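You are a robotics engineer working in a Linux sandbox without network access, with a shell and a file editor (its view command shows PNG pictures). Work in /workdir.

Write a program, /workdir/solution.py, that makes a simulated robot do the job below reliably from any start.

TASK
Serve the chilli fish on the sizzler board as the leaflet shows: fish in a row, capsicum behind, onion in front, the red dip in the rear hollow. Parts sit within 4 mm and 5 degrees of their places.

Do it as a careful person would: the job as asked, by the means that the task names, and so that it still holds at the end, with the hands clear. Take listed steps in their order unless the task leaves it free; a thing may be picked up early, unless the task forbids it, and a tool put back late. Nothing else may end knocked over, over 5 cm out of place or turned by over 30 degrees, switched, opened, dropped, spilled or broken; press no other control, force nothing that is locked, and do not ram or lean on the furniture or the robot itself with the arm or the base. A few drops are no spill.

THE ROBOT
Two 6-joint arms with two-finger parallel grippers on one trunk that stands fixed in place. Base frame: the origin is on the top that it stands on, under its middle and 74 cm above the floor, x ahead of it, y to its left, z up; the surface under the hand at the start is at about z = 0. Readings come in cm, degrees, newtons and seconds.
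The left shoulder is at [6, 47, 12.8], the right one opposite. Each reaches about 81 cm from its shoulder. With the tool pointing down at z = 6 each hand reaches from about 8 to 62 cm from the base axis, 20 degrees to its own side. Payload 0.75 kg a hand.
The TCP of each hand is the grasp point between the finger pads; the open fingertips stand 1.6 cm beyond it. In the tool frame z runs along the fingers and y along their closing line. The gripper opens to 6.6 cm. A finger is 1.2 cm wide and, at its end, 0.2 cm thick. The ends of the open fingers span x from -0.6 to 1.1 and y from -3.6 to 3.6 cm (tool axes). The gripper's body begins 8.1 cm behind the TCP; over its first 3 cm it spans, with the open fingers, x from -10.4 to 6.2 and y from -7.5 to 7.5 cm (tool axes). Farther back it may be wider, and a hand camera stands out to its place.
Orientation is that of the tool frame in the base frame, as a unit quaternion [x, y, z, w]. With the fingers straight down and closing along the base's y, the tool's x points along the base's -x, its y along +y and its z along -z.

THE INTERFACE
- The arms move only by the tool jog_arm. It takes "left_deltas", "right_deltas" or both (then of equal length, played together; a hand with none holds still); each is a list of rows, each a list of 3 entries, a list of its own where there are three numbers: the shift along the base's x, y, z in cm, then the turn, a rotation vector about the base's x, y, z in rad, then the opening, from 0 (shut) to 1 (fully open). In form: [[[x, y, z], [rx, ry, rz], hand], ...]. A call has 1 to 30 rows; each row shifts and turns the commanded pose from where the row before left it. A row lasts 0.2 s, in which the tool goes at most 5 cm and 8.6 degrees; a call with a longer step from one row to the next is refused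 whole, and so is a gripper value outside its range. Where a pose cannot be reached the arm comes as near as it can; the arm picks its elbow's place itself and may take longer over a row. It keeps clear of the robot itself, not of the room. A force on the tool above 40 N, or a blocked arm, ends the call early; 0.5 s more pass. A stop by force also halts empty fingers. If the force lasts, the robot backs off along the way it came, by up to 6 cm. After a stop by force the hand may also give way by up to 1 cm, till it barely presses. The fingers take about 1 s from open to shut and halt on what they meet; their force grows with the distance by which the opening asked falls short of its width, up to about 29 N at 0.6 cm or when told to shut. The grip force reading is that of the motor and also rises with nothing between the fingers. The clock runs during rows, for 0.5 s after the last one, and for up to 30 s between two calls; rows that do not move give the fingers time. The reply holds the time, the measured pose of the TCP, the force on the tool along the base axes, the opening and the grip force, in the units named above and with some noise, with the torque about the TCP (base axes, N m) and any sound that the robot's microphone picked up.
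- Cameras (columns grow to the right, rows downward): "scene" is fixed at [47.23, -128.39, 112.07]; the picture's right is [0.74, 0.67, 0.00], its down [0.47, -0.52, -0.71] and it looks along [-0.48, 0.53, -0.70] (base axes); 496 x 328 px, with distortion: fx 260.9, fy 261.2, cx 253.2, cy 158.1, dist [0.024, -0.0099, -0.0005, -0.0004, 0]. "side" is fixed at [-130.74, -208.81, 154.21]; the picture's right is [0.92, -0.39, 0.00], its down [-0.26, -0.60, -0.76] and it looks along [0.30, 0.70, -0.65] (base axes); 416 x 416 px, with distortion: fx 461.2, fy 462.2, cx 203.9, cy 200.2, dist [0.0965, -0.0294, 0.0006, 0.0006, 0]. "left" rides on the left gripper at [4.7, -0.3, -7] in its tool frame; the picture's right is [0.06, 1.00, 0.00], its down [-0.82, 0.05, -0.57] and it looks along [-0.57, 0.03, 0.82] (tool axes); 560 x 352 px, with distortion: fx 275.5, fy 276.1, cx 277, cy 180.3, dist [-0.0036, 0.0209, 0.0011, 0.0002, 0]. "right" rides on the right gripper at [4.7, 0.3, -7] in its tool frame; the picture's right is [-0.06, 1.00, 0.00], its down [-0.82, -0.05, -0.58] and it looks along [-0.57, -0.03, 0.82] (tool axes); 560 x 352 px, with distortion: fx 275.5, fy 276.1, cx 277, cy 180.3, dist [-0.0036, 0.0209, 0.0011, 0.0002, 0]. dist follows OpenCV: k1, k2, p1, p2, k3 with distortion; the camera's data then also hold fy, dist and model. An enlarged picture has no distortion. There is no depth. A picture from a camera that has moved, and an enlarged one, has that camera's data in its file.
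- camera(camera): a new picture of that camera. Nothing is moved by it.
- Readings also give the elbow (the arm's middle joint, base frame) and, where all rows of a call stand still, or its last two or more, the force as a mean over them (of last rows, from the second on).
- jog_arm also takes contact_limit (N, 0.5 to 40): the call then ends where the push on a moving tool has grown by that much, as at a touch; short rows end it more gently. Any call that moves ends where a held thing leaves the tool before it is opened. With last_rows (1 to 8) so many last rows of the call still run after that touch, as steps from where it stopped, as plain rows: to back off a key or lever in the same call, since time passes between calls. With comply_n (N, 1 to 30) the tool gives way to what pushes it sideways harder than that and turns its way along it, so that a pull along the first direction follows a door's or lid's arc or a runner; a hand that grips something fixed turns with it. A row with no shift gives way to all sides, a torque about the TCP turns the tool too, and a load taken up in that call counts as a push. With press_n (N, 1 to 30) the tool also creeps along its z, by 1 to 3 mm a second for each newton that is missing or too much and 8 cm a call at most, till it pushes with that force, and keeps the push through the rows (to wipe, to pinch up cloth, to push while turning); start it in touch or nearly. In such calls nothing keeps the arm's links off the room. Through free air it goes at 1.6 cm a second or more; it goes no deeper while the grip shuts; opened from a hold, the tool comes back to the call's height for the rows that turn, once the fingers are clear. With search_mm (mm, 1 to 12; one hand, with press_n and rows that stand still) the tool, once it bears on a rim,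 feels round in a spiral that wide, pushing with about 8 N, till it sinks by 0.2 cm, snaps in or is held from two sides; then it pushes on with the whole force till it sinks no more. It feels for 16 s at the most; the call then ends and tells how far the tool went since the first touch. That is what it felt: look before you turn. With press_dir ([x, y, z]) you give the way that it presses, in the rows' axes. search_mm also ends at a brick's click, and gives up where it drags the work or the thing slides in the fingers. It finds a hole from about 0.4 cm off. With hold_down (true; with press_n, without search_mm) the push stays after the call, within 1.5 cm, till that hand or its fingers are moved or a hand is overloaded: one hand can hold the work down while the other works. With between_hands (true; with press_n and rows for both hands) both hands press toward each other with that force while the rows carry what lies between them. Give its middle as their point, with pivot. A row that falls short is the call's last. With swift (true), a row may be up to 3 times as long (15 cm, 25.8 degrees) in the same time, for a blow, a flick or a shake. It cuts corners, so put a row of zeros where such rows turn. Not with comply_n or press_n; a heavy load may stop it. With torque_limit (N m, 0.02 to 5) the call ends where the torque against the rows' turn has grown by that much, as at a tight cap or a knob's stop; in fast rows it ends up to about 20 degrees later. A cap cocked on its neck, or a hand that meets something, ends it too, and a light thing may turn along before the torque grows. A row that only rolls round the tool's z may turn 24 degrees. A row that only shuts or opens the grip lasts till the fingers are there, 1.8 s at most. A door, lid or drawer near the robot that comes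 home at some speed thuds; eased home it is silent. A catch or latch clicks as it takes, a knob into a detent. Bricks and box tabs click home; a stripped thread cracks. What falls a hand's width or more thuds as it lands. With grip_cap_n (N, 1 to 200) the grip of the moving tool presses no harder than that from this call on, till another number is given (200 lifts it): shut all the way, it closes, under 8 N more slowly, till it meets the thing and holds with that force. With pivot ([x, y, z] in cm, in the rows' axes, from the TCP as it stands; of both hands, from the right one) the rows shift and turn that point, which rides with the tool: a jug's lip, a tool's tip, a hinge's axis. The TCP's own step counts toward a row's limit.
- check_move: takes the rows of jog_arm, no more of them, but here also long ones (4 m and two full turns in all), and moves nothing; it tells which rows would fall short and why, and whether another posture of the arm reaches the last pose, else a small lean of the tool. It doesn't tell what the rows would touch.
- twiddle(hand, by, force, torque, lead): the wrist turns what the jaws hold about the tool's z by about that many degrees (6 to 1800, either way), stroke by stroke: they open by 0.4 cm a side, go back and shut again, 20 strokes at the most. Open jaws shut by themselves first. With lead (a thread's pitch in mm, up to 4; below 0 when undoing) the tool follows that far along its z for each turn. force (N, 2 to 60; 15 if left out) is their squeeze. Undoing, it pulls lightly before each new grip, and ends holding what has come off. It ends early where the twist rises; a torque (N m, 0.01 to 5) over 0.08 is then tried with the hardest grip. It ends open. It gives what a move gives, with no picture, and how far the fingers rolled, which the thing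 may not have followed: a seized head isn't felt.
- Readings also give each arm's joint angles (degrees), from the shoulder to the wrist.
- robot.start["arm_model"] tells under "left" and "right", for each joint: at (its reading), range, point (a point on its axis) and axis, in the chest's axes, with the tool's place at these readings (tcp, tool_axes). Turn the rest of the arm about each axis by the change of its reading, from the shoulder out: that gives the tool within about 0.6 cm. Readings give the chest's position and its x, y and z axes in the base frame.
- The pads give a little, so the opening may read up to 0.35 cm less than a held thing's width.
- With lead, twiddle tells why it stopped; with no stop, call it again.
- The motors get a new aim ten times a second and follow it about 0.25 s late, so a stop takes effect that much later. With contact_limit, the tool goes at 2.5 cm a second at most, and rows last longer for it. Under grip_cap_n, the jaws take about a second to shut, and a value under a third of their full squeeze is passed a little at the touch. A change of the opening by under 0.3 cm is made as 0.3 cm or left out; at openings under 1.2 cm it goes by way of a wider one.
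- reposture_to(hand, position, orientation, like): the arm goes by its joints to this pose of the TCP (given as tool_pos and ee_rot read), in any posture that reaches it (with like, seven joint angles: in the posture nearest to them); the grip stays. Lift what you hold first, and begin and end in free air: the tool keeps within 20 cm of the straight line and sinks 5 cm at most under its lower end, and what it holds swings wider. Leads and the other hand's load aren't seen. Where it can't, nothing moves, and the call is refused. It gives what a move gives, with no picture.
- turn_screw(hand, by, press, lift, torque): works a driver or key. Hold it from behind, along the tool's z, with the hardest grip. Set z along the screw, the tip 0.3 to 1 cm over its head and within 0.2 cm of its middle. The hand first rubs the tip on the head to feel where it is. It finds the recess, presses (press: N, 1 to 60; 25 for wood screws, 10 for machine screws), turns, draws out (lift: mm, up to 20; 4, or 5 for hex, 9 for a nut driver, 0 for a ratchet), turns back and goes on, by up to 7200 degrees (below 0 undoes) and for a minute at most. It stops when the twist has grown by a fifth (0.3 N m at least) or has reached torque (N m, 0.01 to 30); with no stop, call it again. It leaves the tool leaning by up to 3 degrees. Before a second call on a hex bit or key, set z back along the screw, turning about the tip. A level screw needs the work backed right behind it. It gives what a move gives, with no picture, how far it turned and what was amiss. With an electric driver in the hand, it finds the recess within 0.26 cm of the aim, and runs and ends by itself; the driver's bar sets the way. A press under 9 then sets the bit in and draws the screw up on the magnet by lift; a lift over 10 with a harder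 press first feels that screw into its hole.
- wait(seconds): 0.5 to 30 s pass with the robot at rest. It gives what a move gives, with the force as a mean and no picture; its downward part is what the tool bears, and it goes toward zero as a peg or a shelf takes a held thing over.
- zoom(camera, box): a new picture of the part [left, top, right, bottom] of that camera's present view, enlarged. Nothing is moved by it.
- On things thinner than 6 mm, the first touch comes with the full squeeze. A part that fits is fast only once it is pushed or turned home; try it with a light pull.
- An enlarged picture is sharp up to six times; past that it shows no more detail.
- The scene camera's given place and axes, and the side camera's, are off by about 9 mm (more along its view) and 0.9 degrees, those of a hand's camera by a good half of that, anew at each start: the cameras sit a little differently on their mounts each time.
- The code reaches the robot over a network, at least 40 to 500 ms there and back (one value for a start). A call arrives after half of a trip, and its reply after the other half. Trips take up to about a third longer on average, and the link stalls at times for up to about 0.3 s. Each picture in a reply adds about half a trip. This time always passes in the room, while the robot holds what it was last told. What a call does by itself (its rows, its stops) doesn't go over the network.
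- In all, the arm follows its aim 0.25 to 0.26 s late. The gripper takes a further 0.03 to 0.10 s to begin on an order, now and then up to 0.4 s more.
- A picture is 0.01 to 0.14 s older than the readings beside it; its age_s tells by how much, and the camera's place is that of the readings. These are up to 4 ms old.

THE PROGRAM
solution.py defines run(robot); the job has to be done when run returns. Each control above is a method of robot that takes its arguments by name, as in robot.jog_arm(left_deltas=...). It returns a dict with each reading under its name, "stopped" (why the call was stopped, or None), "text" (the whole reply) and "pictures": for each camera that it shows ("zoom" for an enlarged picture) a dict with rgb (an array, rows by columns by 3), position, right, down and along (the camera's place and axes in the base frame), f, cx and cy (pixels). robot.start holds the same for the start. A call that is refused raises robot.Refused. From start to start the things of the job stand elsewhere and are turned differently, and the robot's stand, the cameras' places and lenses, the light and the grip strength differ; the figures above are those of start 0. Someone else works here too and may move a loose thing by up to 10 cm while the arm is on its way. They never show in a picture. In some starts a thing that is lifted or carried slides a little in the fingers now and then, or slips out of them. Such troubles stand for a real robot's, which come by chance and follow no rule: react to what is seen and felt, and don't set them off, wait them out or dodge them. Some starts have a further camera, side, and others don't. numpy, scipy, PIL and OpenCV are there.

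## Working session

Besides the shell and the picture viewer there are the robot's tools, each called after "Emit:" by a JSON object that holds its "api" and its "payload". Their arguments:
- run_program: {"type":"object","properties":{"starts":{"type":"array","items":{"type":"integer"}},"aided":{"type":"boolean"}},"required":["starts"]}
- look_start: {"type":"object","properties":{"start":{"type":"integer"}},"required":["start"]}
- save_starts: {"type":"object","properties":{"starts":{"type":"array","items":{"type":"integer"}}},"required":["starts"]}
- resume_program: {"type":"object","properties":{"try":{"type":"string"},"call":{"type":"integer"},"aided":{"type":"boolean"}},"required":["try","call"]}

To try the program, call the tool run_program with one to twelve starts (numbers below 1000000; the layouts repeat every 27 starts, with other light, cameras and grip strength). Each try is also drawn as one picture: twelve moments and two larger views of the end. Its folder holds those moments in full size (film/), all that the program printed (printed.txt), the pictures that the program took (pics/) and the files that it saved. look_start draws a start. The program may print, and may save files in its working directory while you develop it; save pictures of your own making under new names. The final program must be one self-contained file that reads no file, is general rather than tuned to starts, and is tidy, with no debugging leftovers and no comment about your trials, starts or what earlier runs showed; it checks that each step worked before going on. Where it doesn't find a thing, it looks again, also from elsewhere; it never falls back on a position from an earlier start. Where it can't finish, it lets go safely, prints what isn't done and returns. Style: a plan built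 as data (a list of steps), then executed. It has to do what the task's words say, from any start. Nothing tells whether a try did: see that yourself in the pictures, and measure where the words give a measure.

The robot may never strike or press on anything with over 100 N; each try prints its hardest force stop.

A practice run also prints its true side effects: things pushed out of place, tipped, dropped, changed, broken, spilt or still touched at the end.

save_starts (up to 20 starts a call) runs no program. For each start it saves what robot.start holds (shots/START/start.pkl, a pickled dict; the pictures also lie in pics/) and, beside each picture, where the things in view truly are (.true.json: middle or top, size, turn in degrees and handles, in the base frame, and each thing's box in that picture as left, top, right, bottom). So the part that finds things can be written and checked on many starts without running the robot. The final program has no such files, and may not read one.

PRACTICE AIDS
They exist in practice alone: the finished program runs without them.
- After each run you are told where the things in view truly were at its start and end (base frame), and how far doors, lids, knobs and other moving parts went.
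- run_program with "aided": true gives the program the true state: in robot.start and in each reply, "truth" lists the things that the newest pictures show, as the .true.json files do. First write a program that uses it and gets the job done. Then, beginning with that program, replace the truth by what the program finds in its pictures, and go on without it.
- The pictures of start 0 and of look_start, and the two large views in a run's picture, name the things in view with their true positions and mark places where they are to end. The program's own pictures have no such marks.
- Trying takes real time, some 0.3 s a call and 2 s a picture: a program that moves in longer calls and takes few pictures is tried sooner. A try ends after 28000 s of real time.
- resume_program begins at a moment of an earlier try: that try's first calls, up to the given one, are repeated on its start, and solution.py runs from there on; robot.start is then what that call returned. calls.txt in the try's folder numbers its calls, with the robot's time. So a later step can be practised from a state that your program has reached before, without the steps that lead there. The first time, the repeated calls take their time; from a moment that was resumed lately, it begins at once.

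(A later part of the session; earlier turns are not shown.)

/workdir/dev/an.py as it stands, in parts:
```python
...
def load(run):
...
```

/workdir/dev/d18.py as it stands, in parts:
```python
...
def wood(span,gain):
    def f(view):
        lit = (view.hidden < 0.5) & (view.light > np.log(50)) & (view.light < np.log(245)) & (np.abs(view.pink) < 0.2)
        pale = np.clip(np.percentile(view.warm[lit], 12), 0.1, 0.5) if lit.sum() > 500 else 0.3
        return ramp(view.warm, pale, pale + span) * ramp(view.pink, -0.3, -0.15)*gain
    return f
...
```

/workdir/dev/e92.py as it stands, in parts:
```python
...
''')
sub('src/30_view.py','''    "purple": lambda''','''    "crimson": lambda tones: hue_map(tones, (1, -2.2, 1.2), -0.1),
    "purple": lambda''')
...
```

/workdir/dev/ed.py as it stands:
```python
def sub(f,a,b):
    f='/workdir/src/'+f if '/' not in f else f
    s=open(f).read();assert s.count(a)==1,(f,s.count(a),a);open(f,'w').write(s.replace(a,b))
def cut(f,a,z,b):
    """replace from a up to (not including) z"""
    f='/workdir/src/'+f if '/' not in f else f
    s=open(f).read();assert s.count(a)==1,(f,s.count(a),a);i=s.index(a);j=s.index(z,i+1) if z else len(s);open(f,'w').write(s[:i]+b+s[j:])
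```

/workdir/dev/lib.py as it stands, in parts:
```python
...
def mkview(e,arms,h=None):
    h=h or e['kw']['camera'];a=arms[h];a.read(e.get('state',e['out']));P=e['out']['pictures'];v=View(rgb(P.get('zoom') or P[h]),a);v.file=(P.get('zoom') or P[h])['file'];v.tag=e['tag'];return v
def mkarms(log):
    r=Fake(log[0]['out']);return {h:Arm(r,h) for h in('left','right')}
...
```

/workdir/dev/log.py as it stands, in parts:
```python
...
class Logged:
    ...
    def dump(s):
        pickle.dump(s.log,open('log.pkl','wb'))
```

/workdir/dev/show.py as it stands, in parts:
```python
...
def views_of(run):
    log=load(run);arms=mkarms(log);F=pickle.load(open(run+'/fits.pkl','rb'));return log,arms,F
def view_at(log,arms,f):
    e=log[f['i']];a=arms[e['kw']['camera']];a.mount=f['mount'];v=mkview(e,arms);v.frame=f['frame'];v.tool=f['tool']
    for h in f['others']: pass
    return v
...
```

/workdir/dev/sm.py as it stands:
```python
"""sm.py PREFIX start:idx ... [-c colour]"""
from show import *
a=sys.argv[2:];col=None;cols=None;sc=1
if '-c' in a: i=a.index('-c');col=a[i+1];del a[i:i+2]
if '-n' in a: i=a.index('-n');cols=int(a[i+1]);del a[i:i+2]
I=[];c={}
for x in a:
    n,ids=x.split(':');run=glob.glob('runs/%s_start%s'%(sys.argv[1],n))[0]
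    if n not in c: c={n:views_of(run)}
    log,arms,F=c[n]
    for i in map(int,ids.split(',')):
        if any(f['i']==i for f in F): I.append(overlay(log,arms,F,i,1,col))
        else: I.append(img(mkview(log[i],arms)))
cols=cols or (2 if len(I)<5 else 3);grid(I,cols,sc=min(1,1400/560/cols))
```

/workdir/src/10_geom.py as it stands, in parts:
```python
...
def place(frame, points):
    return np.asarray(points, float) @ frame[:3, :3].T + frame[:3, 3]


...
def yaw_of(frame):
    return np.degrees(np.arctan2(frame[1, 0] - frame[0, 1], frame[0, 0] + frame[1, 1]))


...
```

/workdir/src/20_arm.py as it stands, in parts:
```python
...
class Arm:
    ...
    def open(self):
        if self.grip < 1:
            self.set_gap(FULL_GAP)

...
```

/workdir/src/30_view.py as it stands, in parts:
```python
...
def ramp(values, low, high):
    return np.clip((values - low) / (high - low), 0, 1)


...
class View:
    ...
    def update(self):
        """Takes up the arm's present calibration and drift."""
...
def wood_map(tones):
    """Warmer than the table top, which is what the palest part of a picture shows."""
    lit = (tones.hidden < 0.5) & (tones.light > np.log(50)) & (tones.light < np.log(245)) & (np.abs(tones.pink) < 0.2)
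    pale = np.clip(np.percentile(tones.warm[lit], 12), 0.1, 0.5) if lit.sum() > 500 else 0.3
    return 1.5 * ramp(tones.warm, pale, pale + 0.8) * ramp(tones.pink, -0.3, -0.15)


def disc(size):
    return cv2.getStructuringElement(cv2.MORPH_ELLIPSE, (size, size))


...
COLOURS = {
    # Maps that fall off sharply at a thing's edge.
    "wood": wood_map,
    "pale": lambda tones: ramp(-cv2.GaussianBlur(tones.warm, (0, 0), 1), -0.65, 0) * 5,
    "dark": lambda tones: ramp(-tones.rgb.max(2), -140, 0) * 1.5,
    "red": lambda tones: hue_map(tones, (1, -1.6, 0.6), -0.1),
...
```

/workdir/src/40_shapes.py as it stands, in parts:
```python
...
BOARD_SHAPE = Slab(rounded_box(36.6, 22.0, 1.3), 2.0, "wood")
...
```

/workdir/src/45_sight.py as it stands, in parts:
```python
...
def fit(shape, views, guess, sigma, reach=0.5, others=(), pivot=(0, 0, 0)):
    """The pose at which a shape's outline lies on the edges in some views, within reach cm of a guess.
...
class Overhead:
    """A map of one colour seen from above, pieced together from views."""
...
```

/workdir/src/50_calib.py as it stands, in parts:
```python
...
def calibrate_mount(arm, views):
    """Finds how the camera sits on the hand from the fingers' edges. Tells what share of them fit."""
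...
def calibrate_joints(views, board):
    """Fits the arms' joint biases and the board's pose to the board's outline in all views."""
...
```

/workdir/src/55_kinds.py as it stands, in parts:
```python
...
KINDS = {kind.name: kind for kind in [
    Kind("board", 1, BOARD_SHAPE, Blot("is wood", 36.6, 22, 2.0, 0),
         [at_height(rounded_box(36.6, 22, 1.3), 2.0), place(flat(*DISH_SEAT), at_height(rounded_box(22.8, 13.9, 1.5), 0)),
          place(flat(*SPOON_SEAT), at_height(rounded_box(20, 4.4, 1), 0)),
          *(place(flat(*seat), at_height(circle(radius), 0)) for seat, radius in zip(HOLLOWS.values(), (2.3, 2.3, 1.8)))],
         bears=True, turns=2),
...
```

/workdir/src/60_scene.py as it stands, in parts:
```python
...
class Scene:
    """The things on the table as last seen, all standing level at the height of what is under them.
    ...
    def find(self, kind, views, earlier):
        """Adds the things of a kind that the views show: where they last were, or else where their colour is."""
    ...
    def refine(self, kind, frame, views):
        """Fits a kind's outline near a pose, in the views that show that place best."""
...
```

View /workdir/pics/m.png

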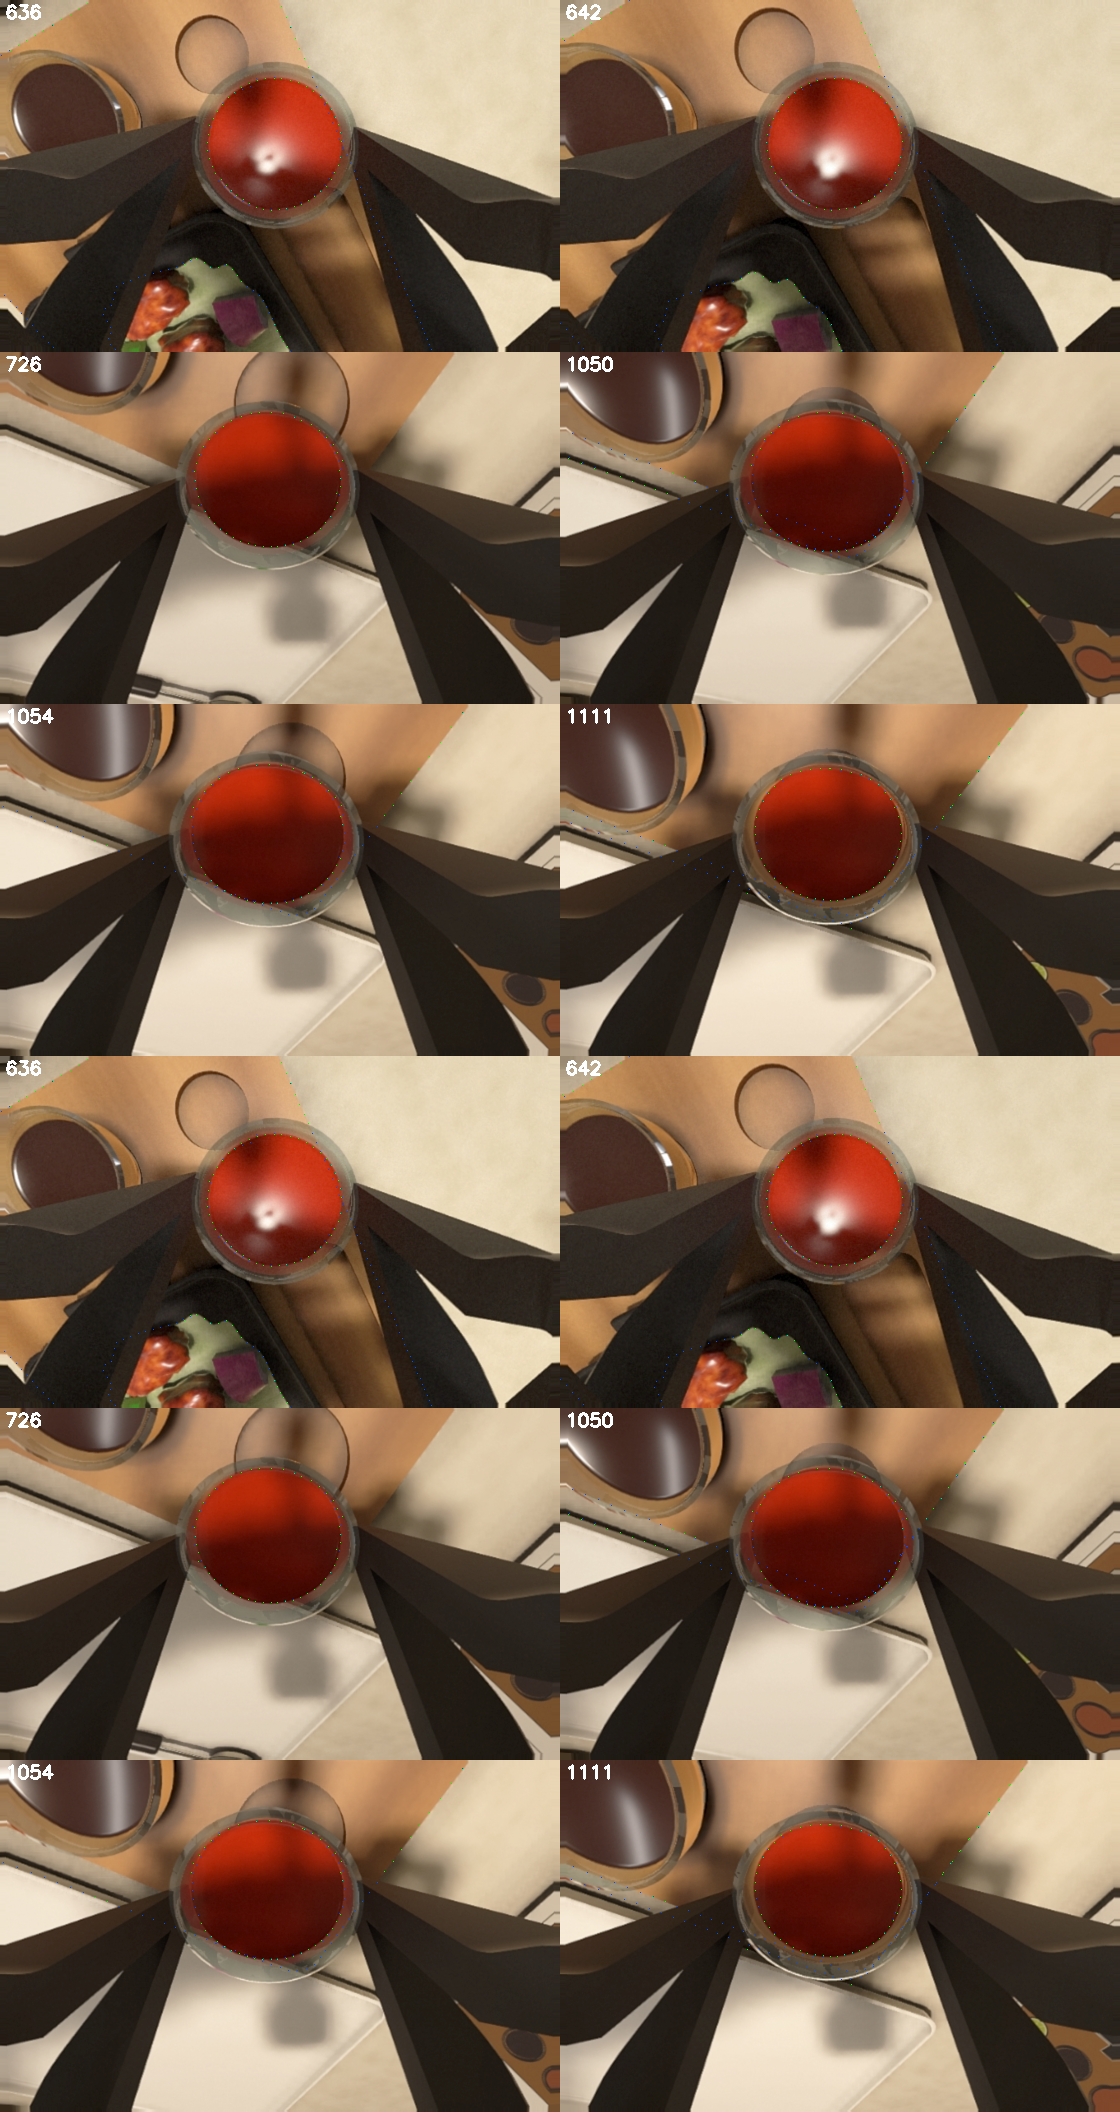

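```bash
cd /workdir && python3 dev/sm.py 027 1088:672,679 -n 2; cp pics/m.png pics/m1.png; python3 dev/sm.py 027 1088:672,679 -n 2 -c wood; python3 -c "
import cv2,numpy as np
cv2.imwrite('pics/m.png',np.vstack([cv2.imread('pics/m1.png'),cv2.imread('pics/m.png')]))"
cat > dev/t3.py <<'EOF'
import glob,pickle,numpy as np,collections
np.set_printoptions(precision=2,suppress=True)
for run in sorted(glob.glob('runs/02[0-7]_*')):
    try: F=pickle.load(open(run+'/fits.pkl','rb'))
    except Exception: continue
    B=[f for f in F if f['kind']=='board']
    for k,f in enumerate(B):
        if f['reach']==1.5:
            a,b=B[k-2],B[k-1];bestf=a if b['found'][1]<=a['found'][1]+.07 else b
            if f['found'][1]>bestf['found'][1]+.07 and f['found'][1]>.55:
                p=np.r_[f['pivot'],1];print(run[5:],f['i'],'shares %.2f %.2f %.2f'%(a['found'][1],b['found'][1],f['found'][1]),'counts',a['found'][2],f['found'][2],((f['found'][0]-f['guess'])@p)[:3],((bestf['found'][0]-f['guess'])@p)[:3],'pivot',p[:2])
EOF
python3 dev/t3.py
```

```text
021_start61 175 shares 0.25 0.25 0.74 counts 17 15 [-0.56 -0.14 -0.02] [-0.   -0.11 -0.05] pivot [-4.67  2.4 ]
021_start61 223 shares 0.54 0.30 0.84 counts 17 17 [-0.56 -0.14 -0.02] [ 0.43 -0.1  -0.07] pivot [-4.83  2.02]
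021_start61 974 shares 0.59 0.59 0.68 counts 13 14 [-0.22 -0.02  0.01] [-0.22 -0.02  0.01] pivot [-4.34  3.01]
027_start1088 672 shares 0.50 0.50 0.82 counts 11 19 [-0.05 -0.87  0.18] [ 0.02 -0.02  0.01] pivot [13.8  6.8]
027_start1088 1050 shares 0.64 0.64 0.77 counts 13 18 [-0.31 -0.67  0.1 ] [-0.23  0.33 -0.08] pivot [13.8  6.8]
027_start1088 1072 shares 0.66 0.66 0.96 counts 26 28 [-0.11  0.93 -0.03] [-0.16  0.01 -0.02] pivot [12.64  6.69]
027_start1089 73 shares 0.49 0.48 0.56 counts 21 20 [ 0.13  0.01 -0.  ] [ 0.31  0.03 -0.01] pivot [-4.5   9.35]
```

View /workdir/pics/m.png

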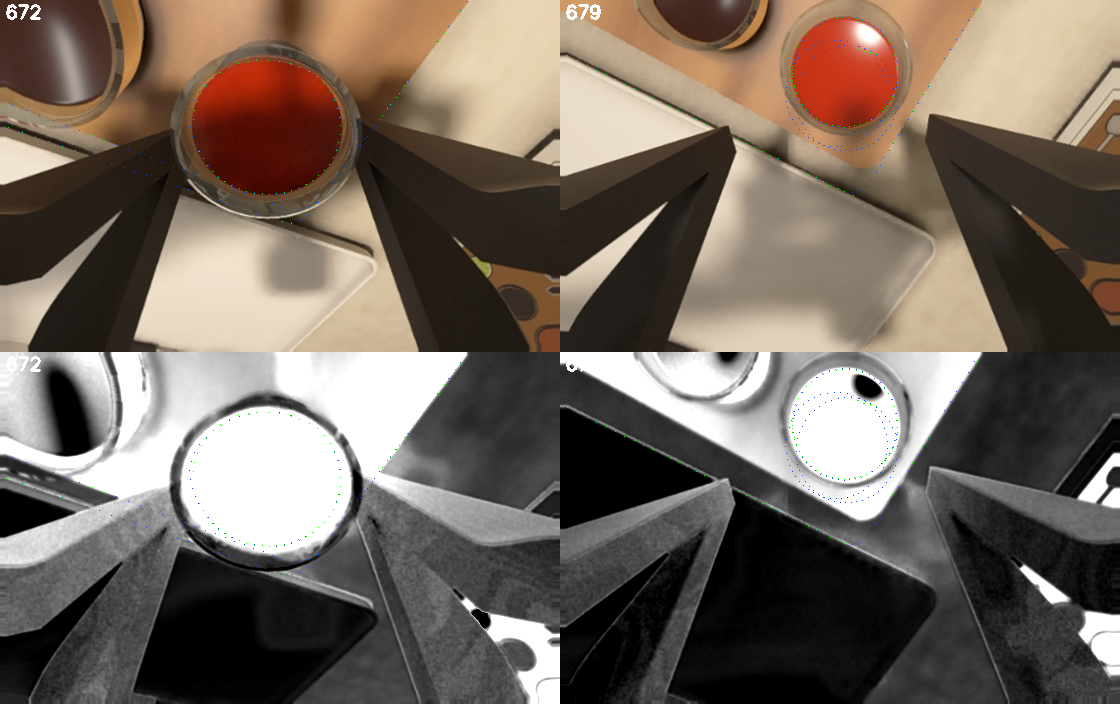

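```bash
cd /workdir && cat > dev/t4.py <<'EOF'
"""board fits in logged views with another wood map"""
from show import *
import multiprocessing as mp
old=wood_map
def variant(floor,size):
    def f(tones):
        m=np.float32(old(tones))
        if size: m=cv2.morphologyEx(m,cv2.MORPH_OPEN,disc(size))
        return np.maximum(m,floor)
    return f
VAR={'old':old,'o9':variant(0,9),'o9f25':variant(.25,9),'o9f35':variant(.35,9),'o13f3':variant(.3,13)}
def refit(v,f,reach=None):
    global cover
    mask=np.zeros(v.hidden.shape,np.uint8)
    for h in f['others']: cv2.fillConvexPoly(mask,np.int32(np.clip(h,-20000,20000)),1)
    M=np.maximum(v.hidden,cv2.dilate(mask,np.ones((5,5),np.uint8)))
    fit.__globals__['cover']=lambda view,clouds:M
    return fit(BOARD_SHAPE,[v],f['guess'],f['sigma'],reach or f['reach'],(),f['pivot'])
def one(run):
    out=[];log,arms,F=views_of(run)
    B=[f for f in F if f['kind']=='board' and f['reach']==.8]
    for f in B[::1 if '1088' in run else 2]:
        v=view_at(log,arms,f);row={}
        for k,m in VAR.items():
            COLOURS['wood']=m;v.maps={}
            for reach in(.8,1.5):
                r=refit(v,f,reach);row[k,reach]=(*(place(r.frame,f['pivot'])-place(f['guess'],f['pivot'])),r.share,r.count,r.doubt)
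        out.append((run[5:],f['i'],row))
    return out
if __name__=='__main__':
    runs=sorted(glob.glob('runs/02[47]_*'))
    with mp.Pool(2) as p: R=sum(p.map(one,runs),[])
    pickle.dump(R,open('dev/wood.pkl','wb'))
    O=np.array([r[2]['old',.8] for r in R]);ok=(O[:,3]>.55)
    print(len(R),ok.sum())
    for k in VAR:
        for reach in(.8,1.5):
            N=np.array([r[2][k,reach] for r in R]);d=np.linalg.norm((N-O)[ok,:2],axis=1)
            print(k,reach,'diff 50/90/99/max',np.percentile(d,[50,90,99,100]).round(3),'share 1/5/50',np.percentile((N[:,3]*np.maximum(20,N[:,4])/np.maximum(N[:,4],1))[O[:,4]>15],[1,5,50]),'n>.3',[(r[0][4:],r[1]) for r,x in zip([r for r,o in zip(R,ok) if o],d) if x>.3][:14])
    for r in R:
        if '1088' in r[0] and r[1] in(672,679,681,683,1050,1052,1072):
            print(r[1],{k:np.array(v)[[1,3]] for k,v in r[2].items()})
EOF
time python3 dev/t4.py
```

```text
1000 880
old 0.8 diff 50/90/99/max [0. 0. 0. 0.] share 1/5/50 [0.637 0.784 0.972] n>.3 []
old 1.5 diff 50/90/99/max [0.    0.002 0.739 1.63 ] share 1/5/50 [0.582 0.767 0.972] n>.3 [('start100', 68), ('start100', 113), ('start100', 1082), ('start104', 231), ('start83', 173), ('start83', 239), ('start93', 174), ('start96', 806), ('start96', 811), ('start1081', 68), ('start1087', 622), ('start1088', 679), ('start1088', 791), ('start1088', 822)]
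o9 0.8 diff 50/90/99/max [0.003 0.018 0.253 1.728] share 1/5/50 [0.636 0.784 0.97 ] n>.3 [('start104', 678), ('start83', 239), ('start93', 125), ('start1081', 566), ('start1084', 405), ('start1087', 622), ('start1088', 679), ('start1088', 791), ('start1100', 545)]
o9 1.5 diff 50/90/99/max [0.003 0.018 0.712 1.728] share 1/5/50 [0.592 0.779 0.97 ] n>.3 [('start100', 68), ('start104', 524), ('start104', 688), ('start83', 239), ('start90', 72), ('start93', 125), ('start1081', 68), ('start1081', 566), ('start1084', 405), ('start1087', 622), ('start1088', 679), ('start1088', 791), ('start1088', 1063), ('start1088', 1072)]
o9f25 0.8 diff 50/90/99/max [0.01  0.028 0.345 1.729] share 1/5/50 [0.432 0.742 0.969] n>.3 [('start104', 678), ('start83', 239), ('start93', 125), ('start1081', 566), ('start1084', 405), ('start1087', 622), ('start1088', 679), ('start1088', 707), ('start1088', 791), ('start1100', 545)]
o9f25 1.5 diff 50/90/99/max [0.01  0.029 0.863 1.731] share 1/5/50 [0.432 0.778 0.969] n>.3 [('start100', 68), ('start104', 678), ('start104', 688), ('start83', 239), ('start90', 72), ('start93', 125), ('start1081', 68), ('start1081', 566), ('start1084', 405), ('start1087', 622), ('start1088', 679), ('start1088', 681), ('start1088', 707), ('start1088', 784)]
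o9f35 0.8 diff 50/90/99/max [0.017 0.044 0.506 1.738] share 1/5/50 [0.336 0.727 0.964] n>.3 [('start100', 68), ('start104', 669), ('start104', 678), ('start83', 239), ('start93', 125), ('start1081', 566), ('start1084', 405), ('start1087', 622), ('start1088', 679), ('start1088', 707), ('start1088', 791), ('start1088', 1052), ('start1088', 1061), ('start1100', 545)]
o9f35 1.5 diff 50/90/99/max [0.017 0.045 0.902 1.746] share 1/5/50 [0.344 0.746 0.965] n>.3 [('start100', 68), ('start104', 669), ('start104', 678), ('start104', 688), ('start83', 239), ('start90', 72), ('start93', 125), ('start1081', 68), ('start1081', 566), ('start1084', 405), ('start1087', 622), ('start1088', 679), ('start1088', 681), ('start1088', 707)]
o13f3 0.8 diff 50/90/99/max [0.014 0.04  0.505 1.732] share 1/5/50 [0.317 0.612 0.956] n>.3 [('start104', 669), ('start104', 678), ('start83', 239), ('start93', 125), ('start1081', 566), ('start1084', 405), ('start1087', 622), ('start1088', 679), ('start1088', 707), ('start1088', 784), ('start1088', 791), ('start1088', 1052), ('start1088', 1061), ('start1096', 747)]
o13f3 1.5 diff 50/90/99/max [0.014 0.042 0.863 1.738] share 1/5/50 [0.313 0.656 0.956] n>.3 [('start100', 68), ('start104', 669), ('start104', 678), ('start104', 688), ('start83', 239), ('start90', 72), ('start93', 125), ('start1081', 68), ('start1081', 566), ('start1084', 405), ('start1087', 622), ('start1088', 679), ('start1088', 681), ('start1088', 707)]
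672 {('old', 0.8): array([-0.021,  0.496]), ('old', 1.5): array([-0.867,  0.824]), ('o9', 0.8): array([-0.021,  0.497]), ('o9', 1.5): array([-0.02 ,  0.497]), ('o9f25', 0.8): array([-0.021,  0.497]), ('o9f25', 1.5): array([-0.021,  0.497]), ('o9f35', 0.8): array([-0.02 ,  0.497]), ('o9f35', 1.5): array([-0.02 ,  0.497]), ('o13f3', 0.8): array([-0.022,  0.497]), ('o13f3', 1.5): array([-0.021,  0.497])}
679 {('old', 0.8): array([-0.771,  0.802]), ('old', 1.5): array([0.004, 0.317]), ('o9', 0.8): array([0.957, 0.973]), ('o9', 1.5): array([0.957, 0.973]), ('o9f25', 0.8): array([0.959, 0.974]), ('o9f25', 1.5): array([0.959, 0.973]), ('o9f35', 0.8): array([0.967, 0.972]), ('o9f35', 1.5): array([0.967, 0.972]), ('o13f3', 0.8): array([0.962, 0.971]), ('o13f3', 1.5): array([0.961, 0.97 ])}
681 {('old', 0.8): array([-0.136,  0.807]), ('old', 1.5): array([-0.136,  0.805]), ('o9', 0.8): array([-0.212,  0.79 ]), ('o9', 1.5): array([-0.168,  0.592]), ('o9f25', 0.8): array([-0.115,  0.529]), ('o9f25', 1.5): array([1.529, 0.856]), ('o9f35', 0.8): array([0.001, 0.492]), ('o9f35', 1.5): array([1.534, 0.85 ]), ('o13f3', 0.8): array([0.   , 0.487]), ('o13f3', 1.5): array([1.528, 0.819])}
683 {('old', 0.8): array([0.134, 0.846]), ('old', 1.5): array([0.135, 0.844]), ('o9', 0.8): array([0.126, 0.756]), ('o9', 1.5): array([0.126, 0.755]), ('o9f25', 0.8): array([0.161, 0.618]), ('o9f25', 1.5): array([0.161, 0.618]), ('o9f35', 0.8): array([0.208, 0.4  ]), ('o9f35', 1.5): array([0.208, 0.4  ]), ('o13f3', 0.8): array([0.174, 0.536]), ('o13f3', 1.5): array([0.178, 0.502])}
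1050 {('old', 0.8): array([0.331, 0.641]), ('old', 1.5): array([-0.671,  0.772]), ('o9', 0.8): array([0.326, 0.606]), ('o9', 1.5): array([0.327, 0.603]), ('o9f25', 0.8): array([0.326, 0.606]), ('o9f25', 1.5): array([0.335, 0.639]), ('o9f35', 0.8): array([0.337, 0.635]), ('o9f35', 1.5): array([0.338, 0.633]), ('o13f3', 0.8): array([0.324, 0.625]), ('o13f3', 1.5): array([0.325, 0.622])}
1052 {('old', 0.8): array([-0.351,  0.641]), ('old', 1.5): array([-0.059,  0.542]), ('o9', 0.8): array([-0.37 ,  0.689]), ('o9', 1.5): array([-0.369,  0.693]), ('o9f25', 0.8): array([-0.348,  0.647]), ('o9f25', 1.5): array([-0.348,  0.647]), ('o9f35', 0.8): array([0.001, 0.493]), ('o9f35', 1.5): array([0.001, 0.493]), ('o13f3', 0.8): array([0.   , 0.493]), ('o13f3', 1.5): array([0.   , 0.493])}
1072 {('old', 0.8): array([0.006, 0.658]), ('old', 1.5): array([0.931, 0.962]), ('o9', 0.8): array([0.006, 0.608]), ('o9', 1.5): array([0.931, 0.919]), ('o9f25', 0.8): array([0.006, 0.608]), ('o9f25', 1.5): array([0.931, 0.919]), ('o9f35', 0.8): array([0.006, 0.608]), ('o9f35', 1.5): array([0.932, 0.919]), ('o13f3', 0.8): array([0.006, 0.583]), ('o13f3', 1.5): array([0.932, 0.889])}
real	1m24.299s
user	2m21.433s
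sys	0m8.908s
```

```bash
cd /workdir && python3 - <<'EOF'
import pickle,numpy as np
np.set_printoptions(precision=2,suppress=True,linewidth=200)
R=pickle.load(open('dev/wood.pkl','rb'))
for run,i,r in R:
    o=np.array(r['old',.8]);n=np.array(r['o9',.8]);ow=np.array(r['old',1.5]);nw=np.array(r['o9',1.5])
    if max(o[3],n[3])>.55 and (np.linalg.norm((o-n)[:2])>.15 or np.linalg.norm((o-nw)[:2])>.3): print(run,i,'old',o[[0,1,3,4]],ow[[0,1,3,4]],'new',n[[0,1,3,4]],nw[[0,1,3,4]])
EOF
```

```text
024_start100 68 old [ 0.06  0.12  0.82 18.  ] [-0.67  0.1   0.63 18.  ] new [ 0.04  0.12  0.67 18.  ] [-0.67  0.1   0.63 18.  ]
024_start104 524 old [-0.16  0.34  0.57 12.  ] [-0.16  0.34  0.57 12.  ] new [-0.16  0.34  0.57 12.  ] [-0.17  0.01  0.52 12.  ]
024_start104 669 old [-0.07 -0.71  0.78 37.  ] [-0.07 -0.68  0.76 38.  ] new [-0.06 -0.48  0.53 36.  ] [-0.06 -0.48  0.53 36.  ]
024_start104 678 old [ 0.09 -0.61  0.64 22.  ] [ 0.09 -0.59  0.61 21.  ] new [ 0.12 -0.01  0.46 23.  ] [ 0.06 -0.81  0.66 20.  ]
024_start104 688 old [-0.09 -0.61  0.62 41.  ] [-0.1  -0.58  0.58 42.  ] new [-0.11 -0.6   0.57 42.  ] [-0.11  0.13  0.47 42.  ]
024_start83 239 old [-0.25 -0.44  0.86 18.  ] [-0.19  0.01  0.55 11.  ] new [-0.19  0.01  0.55 11.  ] [-0.19  0.01  0.55 11.  ]
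024_start86 705 old [-0.14  0.23  0.35 59.  ] [-0.16  0.23  0.33 60.  ] new [-0.55 -0.02  0.84 57.  ] [-0.55 -0.02  0.83 57.  ]
024_start90 72 old [ 0.1   0.01  0.98 52.  ] [ 0.06  0.01  0.81 52.  ] new [ 0.11  0.01  0.97 52.  ] [-0.24 -0.02  0.82 52.  ]
024_start93 125 old [-0.28  0.31  0.82 18.  ] [-0.28  0.3   0.78 17.  ] new [-0.2  -0.01  0.6  12.  ] [-0.2  -0.01  0.6  12.  ]
027_start1081 68 old [ 0.02 -0.    0.58 13.  ] [-0.68  0.02  0.44 12.  ] new [ 0.01 -0.    0.5  13.  ] [-0.69  0.02  0.45 12.  ]
027_start1081 566 old [ 0.84 -0.03  0.64 32.  ] [ 0.84 -0.03  0.64 32.  ] new [-0.17  0.01  0.25  5.  ] [-0.17  0.01  0.25  5.  ]
027_start1084 405 old [ 0.83 -0.1   0.77 34.  ] [ 0.83 -0.1   0.79 33.  ] new [ 0.03 -0.09  0.82 17.  ] [ 0.03 -0.09  0.82 17.  ]
027_start1087 622 old [-0.13 -0.39  0.97 54.  ] [-0.06  0.    0.99 50.  ] new [-0.06  0.    0.97 49.  ] [-0.06  0.    0.97 49.  ]
027_start1088 679 old [-0.05 -0.77  0.8  54.  ] [-0.09  0.    0.32 58.  ] new [-0.05  0.96  0.97 44.  ] [-0.05  0.96  0.97 44.  ]
027_start1088 791 old [-0.03 -0.69  0.79 40.  ] [ 0.02  0.94  0.9  38.  ] new [ 0.02  0.93  0.9  38.  ] [ 0.02  0.93  0.9  38.  ]
027_start1088 1063 old [ 0.   -0.09  0.8  37.  ] [ 0.   -0.09  0.8  37.  ] new [ 0.01 -0.15  0.78 37.  ] [ 0.05  0.77  0.47 37.  ]
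027_start1088 1072 old [-0.16  0.01  0.66 26.  ] [-0.11  0.93  0.96 28.  ] new [-0.15  0.01  0.61 26.  ] [-0.11  0.93  0.92 28.  ]
027_start1096 747 old [-0.12 -0.4   0.82 17.  ] [-0.12 -0.39  0.7  16.  ] new [-0.13 -0.4   0.67 17.  ] [-0.06  0.01  0.38 10.  ]
027_start1100 545 old [ 0.79 -0.15  0.83 27.  ] [ 0.79 -0.15  0.83 27.  ] new [-0.14 -0.14  0.55 13.  ] [-0.14 -0.14  0.55 13.  ]
```

```bash
cd /workdir && python3 dev/sm.py 027 1081:566 1084:405 1100:545 1087:622 -n 2; cp pics/m.png pics/m1.png; python3 dev/sm.py 024 104:669 83:239 -n 2; python3 -c "
import cv2,numpy as np
cv2.imwrite('pics/m.png',np.vstack([cv2.imread('pics/m1.png'),cv2.imread('pics/m.png')]))"
```

```text
(no output)
```

View /workdir/pics/m.png

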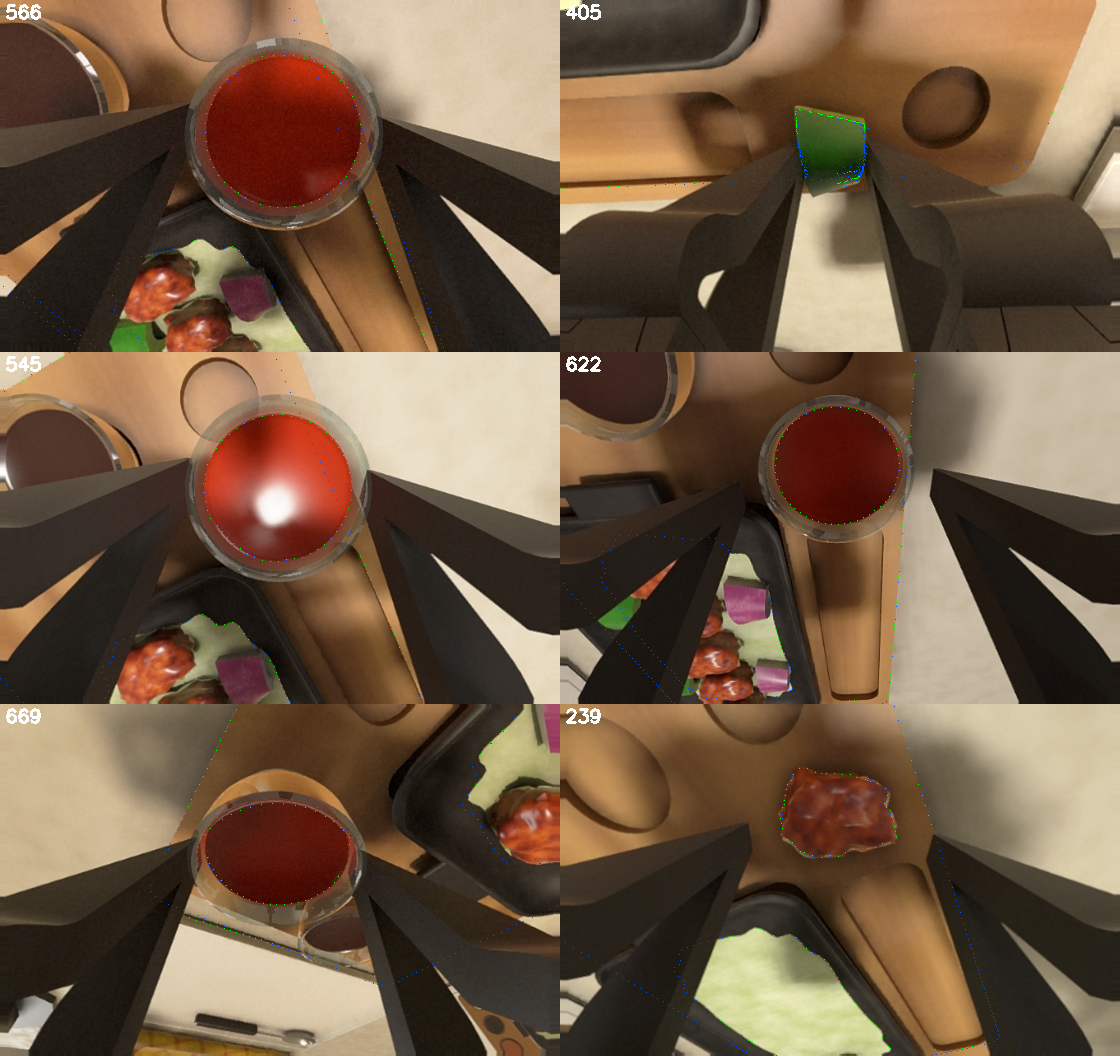

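```bash
cd /workdir && cat > dev/e97.py <<'EOF'
from ed import *
sub('30_view.py','''    """Warmer than the table top, which is what the palest part of a picture shows."""''','''    """Warmer than the table top, which is what the palest part of a picture shows. Thin shadows do not count."""''')
sub('30_view.py','''    return 1.5 * ramp(tones.warm, pale, pale + 0.8) * ramp(tones.pink, -0.3, -0.15)
''','''    field = 1.5 * ramp(tones.warm, pale, pale + 0.8) * ramp(tones.pink, -0.3, -0.15)
    return cv2.morphologyEx(np.float32(field), cv2.MORPH_OPEN, disc(9))
''')
EOF
python3 dev/e97.py; cat src/50_calib.py | sed -n 30,68p
cat > dev/t5.py <<'EOF'
"""calibration and later surveys replayed, with and without opening"""
from show import *
import multiprocessing as mp
note=lambda *a:None
new=wood_map
def old(tones):
    lit = (tones.hidden < 0.5) & (tones.light > np.log(50)) & (tones.light < np.log(245)) & (np.abs(tones.pink) < 0.2)
    pale = np.clip(np.percentile(tones.warm[lit], 12), 0.1, 0.5) if lit.sum() > 500 else 0.3
    return 1.5 * ramp(tones.warm, pale, pale + 0.8) * ramp(tones.pink, -0.3, -0.15)
def one(run):
    log=load(run);F=pickle.load(open(run+'/fits.pkl','rb'));single={f['i'] for f in F};res=[]
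    C=[i for i,e in enumerate(log) if e['call']=='camera']
    first=[i for i in C if i<min(single)];later=[i for i in C if i>min(single) and i not in single]
    groups=[];
    for i in later:
        if groups and i-groups[-1][-1]<8: groups[-1].append(i)
        else: groups.append([i])
    groups=[g[:12] for g in groups if len(g)>=12][-1:]
    for name,m in(('old',old),('new',new)):
        COLOURS['wood']=m;COLOURS['is wood']=lambda t:ramp(m(t),0,.85)
        arms=mkarms(log);V=[mkview(log[i],arms) for i in first]
        for a in arms.values(): calibrate_mount(a,[v for v in V[:12] if v.arm is a])
        for v in V: v.update()
        b,sc=Overhead(V[:12],'is wood',2.).find(36.6,22,range(-180,0,3),1)[0]
        b,sh=calibrate_joints(V,b)
        s='%s %s sc %.2f board %s %.2f sh35 %.2f bias %s'%(run[5:],name,sc,b[:2,3].round(2),yaw_of(b),np.percentile(sh,35),np.degrees(arms['left'].bias).round(2))
        for g in groups:
            W=[mkview(log[i],arms) for i in g]
            for v in W: v.update()
            S=Scene.__new__(Scene);S.things=[];S.fixtures=[];r=S.refine(KINDS['board'],b,W)
            s+=' | later@%d %.2f %s %.2f'%(g[0],r.share,r.frame[:2,3].round(2),yaw_of(r.frame))
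        res.append(s)
    return '\n'.join(res)
if __name__=='__main__':
    with mp.Pool(2) as p:
        for s in p.map(one,['runs/027_start%d'%k for k in(1084,1088,1090,1093,1094,1096,1100,1087)]): print(s)
EOF
time python3 dev/t5.py; cat dev/x12.py
```

```text
            errors = ((view.project(points) - pixels) * normals).sum(1)[found]
            slope = view.slope(points, normals)[found]
            jacobian = -np.c_[slope, np.cross(points[found] - view.eye, slope)]
            step = robust_step(jacobian / 0.5, errors / 0.5, reach / 2, offset(arm.given_mount, view.frame),
                               [0.45] * 3 + [0.007] * 3)
            view.frame = shifted(view.frame, step)
    arm.mount = view.frame
    return (np.abs(errors) < 1).sum() / max(visible.sum(), 1)


def calibrate_joints(views, board):
    """Fits the arms' joint biases and the board's pose to the board's outline in all views."""
    arms = list({view.arm.side: view.arm for view in views}.values())
    sigma = np.r_[np.tile(np.radians([1.2, 0.7, 0.7, 3, 2, 4]), len(arms)), 5, 5, 0.3]
    for reach in (24, 24, 16, 10, 6, 4, 3):
        matches = [match_outline(BOARD_SHAPE, "wood", board, view, reach) for view in views]
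        for _ in range(3):
            blocks, errors = [], []
            for view, match in zip(views, matches):
                points = place(board, match.points)
                slope = view.slope(points, match.normals)
                _, joints, axes = view.arm.forward(view.reading + view.arm.bias)
                block = np.zeros((len(points), len(sigma)))
                column = 6 * arms.index(view.arm)
                block[:, column:column + 6] = -(np.cross(axes, points[:, None] - joints) * slope[:, None]).sum(2)
                block[:, -3:] = np.c_[slope[:, :2], np.cross(points - board[:3, 3], slope)[:, 2]]
                blocks.append(block)
                errors.append(((view.project(points) - match.pixels) * match.normals).sum(1))
            prior = np.r_[np.concatenate([arm.bias for arm in arms]), 0, 0, 0]
            step = robust_step(np.vstack(blocks), np.concatenate(errors), max(reach / 4, 1.0), prior, sigma)
            for arm, change in zip(arms, step[:-3].reshape(-1, 6)):
                arm.bias = arm.bias + change
            board = shifted(board, np.r_[step[-3:-1], 0, 0, 0, step[-1]])
            for view in views:
                view.update()
    shares = [(np.abs(error) < 2).sum() / max(match.expected, 1) for error, match in zip(errors, matches)]
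    return board, shares


027_start1084 old sc 0.51 board [36.76  2.33] -86.35 sh35 0.99 bias [-0.82 -0.15 -0.02  0.99  0.24  0.86] | later@336 0.91 [36.68  2.36] -86.37
027_start1084 new sc 0.52 board [36.74  2.34] -86.36 sh35 0.99 bias [-0.81 -0.14 -0.03  1.    0.25  0.86] | later@336 0.80 [36.68  2.37] -86.40
027_start1088 old sc 0.46 board [30.05 -2.8 ] -91.98 sh35 0.93 bias [-0.55 -0.52  0.6   0.57 -0.01 -1.73] | later@741 0.82 [29.94 -2.78] -92.08
027_start1088 new sc 0.46 board [30.04 -2.8 ] -91.99 sh35 0.93 bias [-0.54 -0.48  0.56  0.57  0.02 -1.73] | later@741 0.69 [29.92 -2.78] -92.07
027_start1090 old sc 0.46 board [33.91 13.55] -84.36 sh35 0.94 bias [-2.99  0.02 -0.43  7.17  1.76 -1.43] | later@220 0.83 [34.28 13.52] -85.18
027_start1090 new sc 0.47 board [33.9  13.54] -84.39 sh35 0.94 bias [-2.96  0.05 -0.45  7.17  1.79 -1.43] | later@220 0.74 [34.26 13.51] -85.22
027_start1093 old sc 0.68 board [30.59 -2.29] -84.03 sh35 0.98 bias [ 0.04 -0.   -0.24 -0.14  1.15 -0.62] | later@638 0.91 [30.56 -2.27] -84.05
027_start1093 new sc 0.69 board [30.56 -2.29] -84.04 sh35 0.99 bias [ 0.08  0.04 -0.3  -0.14  1.19 -0.6 ] | later@638 0.78 [30.53 -2.28] -84.06
027_start1094 old sc 0.59 board [35.11  8.57] -89.03 sh35 0.94 bias [ 0.6  -0.13  0.07 -0.7   0.3  -2.12] | later@738 0.88 [35.06  8.51] -89.00
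027_start1094 new sc 0.60 board [35.08  8.59] -89.06 sh35 0.97 bias [ 0.65 -0.13  0.08 -0.71  0.3  -2.09] | later@738 0.79 [35.03  8.54] -88.94
027_start1096 old sc 0.64 board [33.6   2.96] -96.91 sh35 0.93 bias [-0.65 -0.1   0.31  1.19  0.66 -0.7 ] | later@771 0.96 [33.58  2.97] -96.95
027_start1096 new sc 0.65 board [33.57  2.95] -96.90 sh35 0.93 bias [-0.61 -0.08  0.31  1.18  0.66 -0.67] | later@771 0.82 [33.56  2.98] -96.92
027_start1100 old sc 0.66 board [29.43 -0.47] -90.72 sh35 0.94 bias [ 0.48 -0.33  0.22 -1.48 -0.22 -2.78] | later@466 0.85 [29.31 -0.5 ] -90.79
027_start1100 new sc 0.66 board [29.4  -0.47] -90.75 sh35 0.91 bias [ 0.48 -0.3   0.2  -1.46 -0.21 -2.82] | later@466 0.74 [29.3 -0.5] -90.82
027_start1087 old sc 0.52 board [35.88 -1.54] -92.09 sh35 1.00 bias [-0.72 -0.4   0.43  1.62  0.38 -2.76] | later@201 0.91 [35.87 -1.57] -92.15
027_start1087 new sc 0.53 board [35.87 -1.54] -92.07 sh35 0.99 bias [-0.72 -0.38  0.4   1.64  0.41 -2.76] | later@201 0.79 [35.86 -1.58] -92.13
PLAN[:]=[s for s in PLAN if s.what=='spoon']
real	0m21.563s
user	0m35.799s
sys	0m0.801s
```

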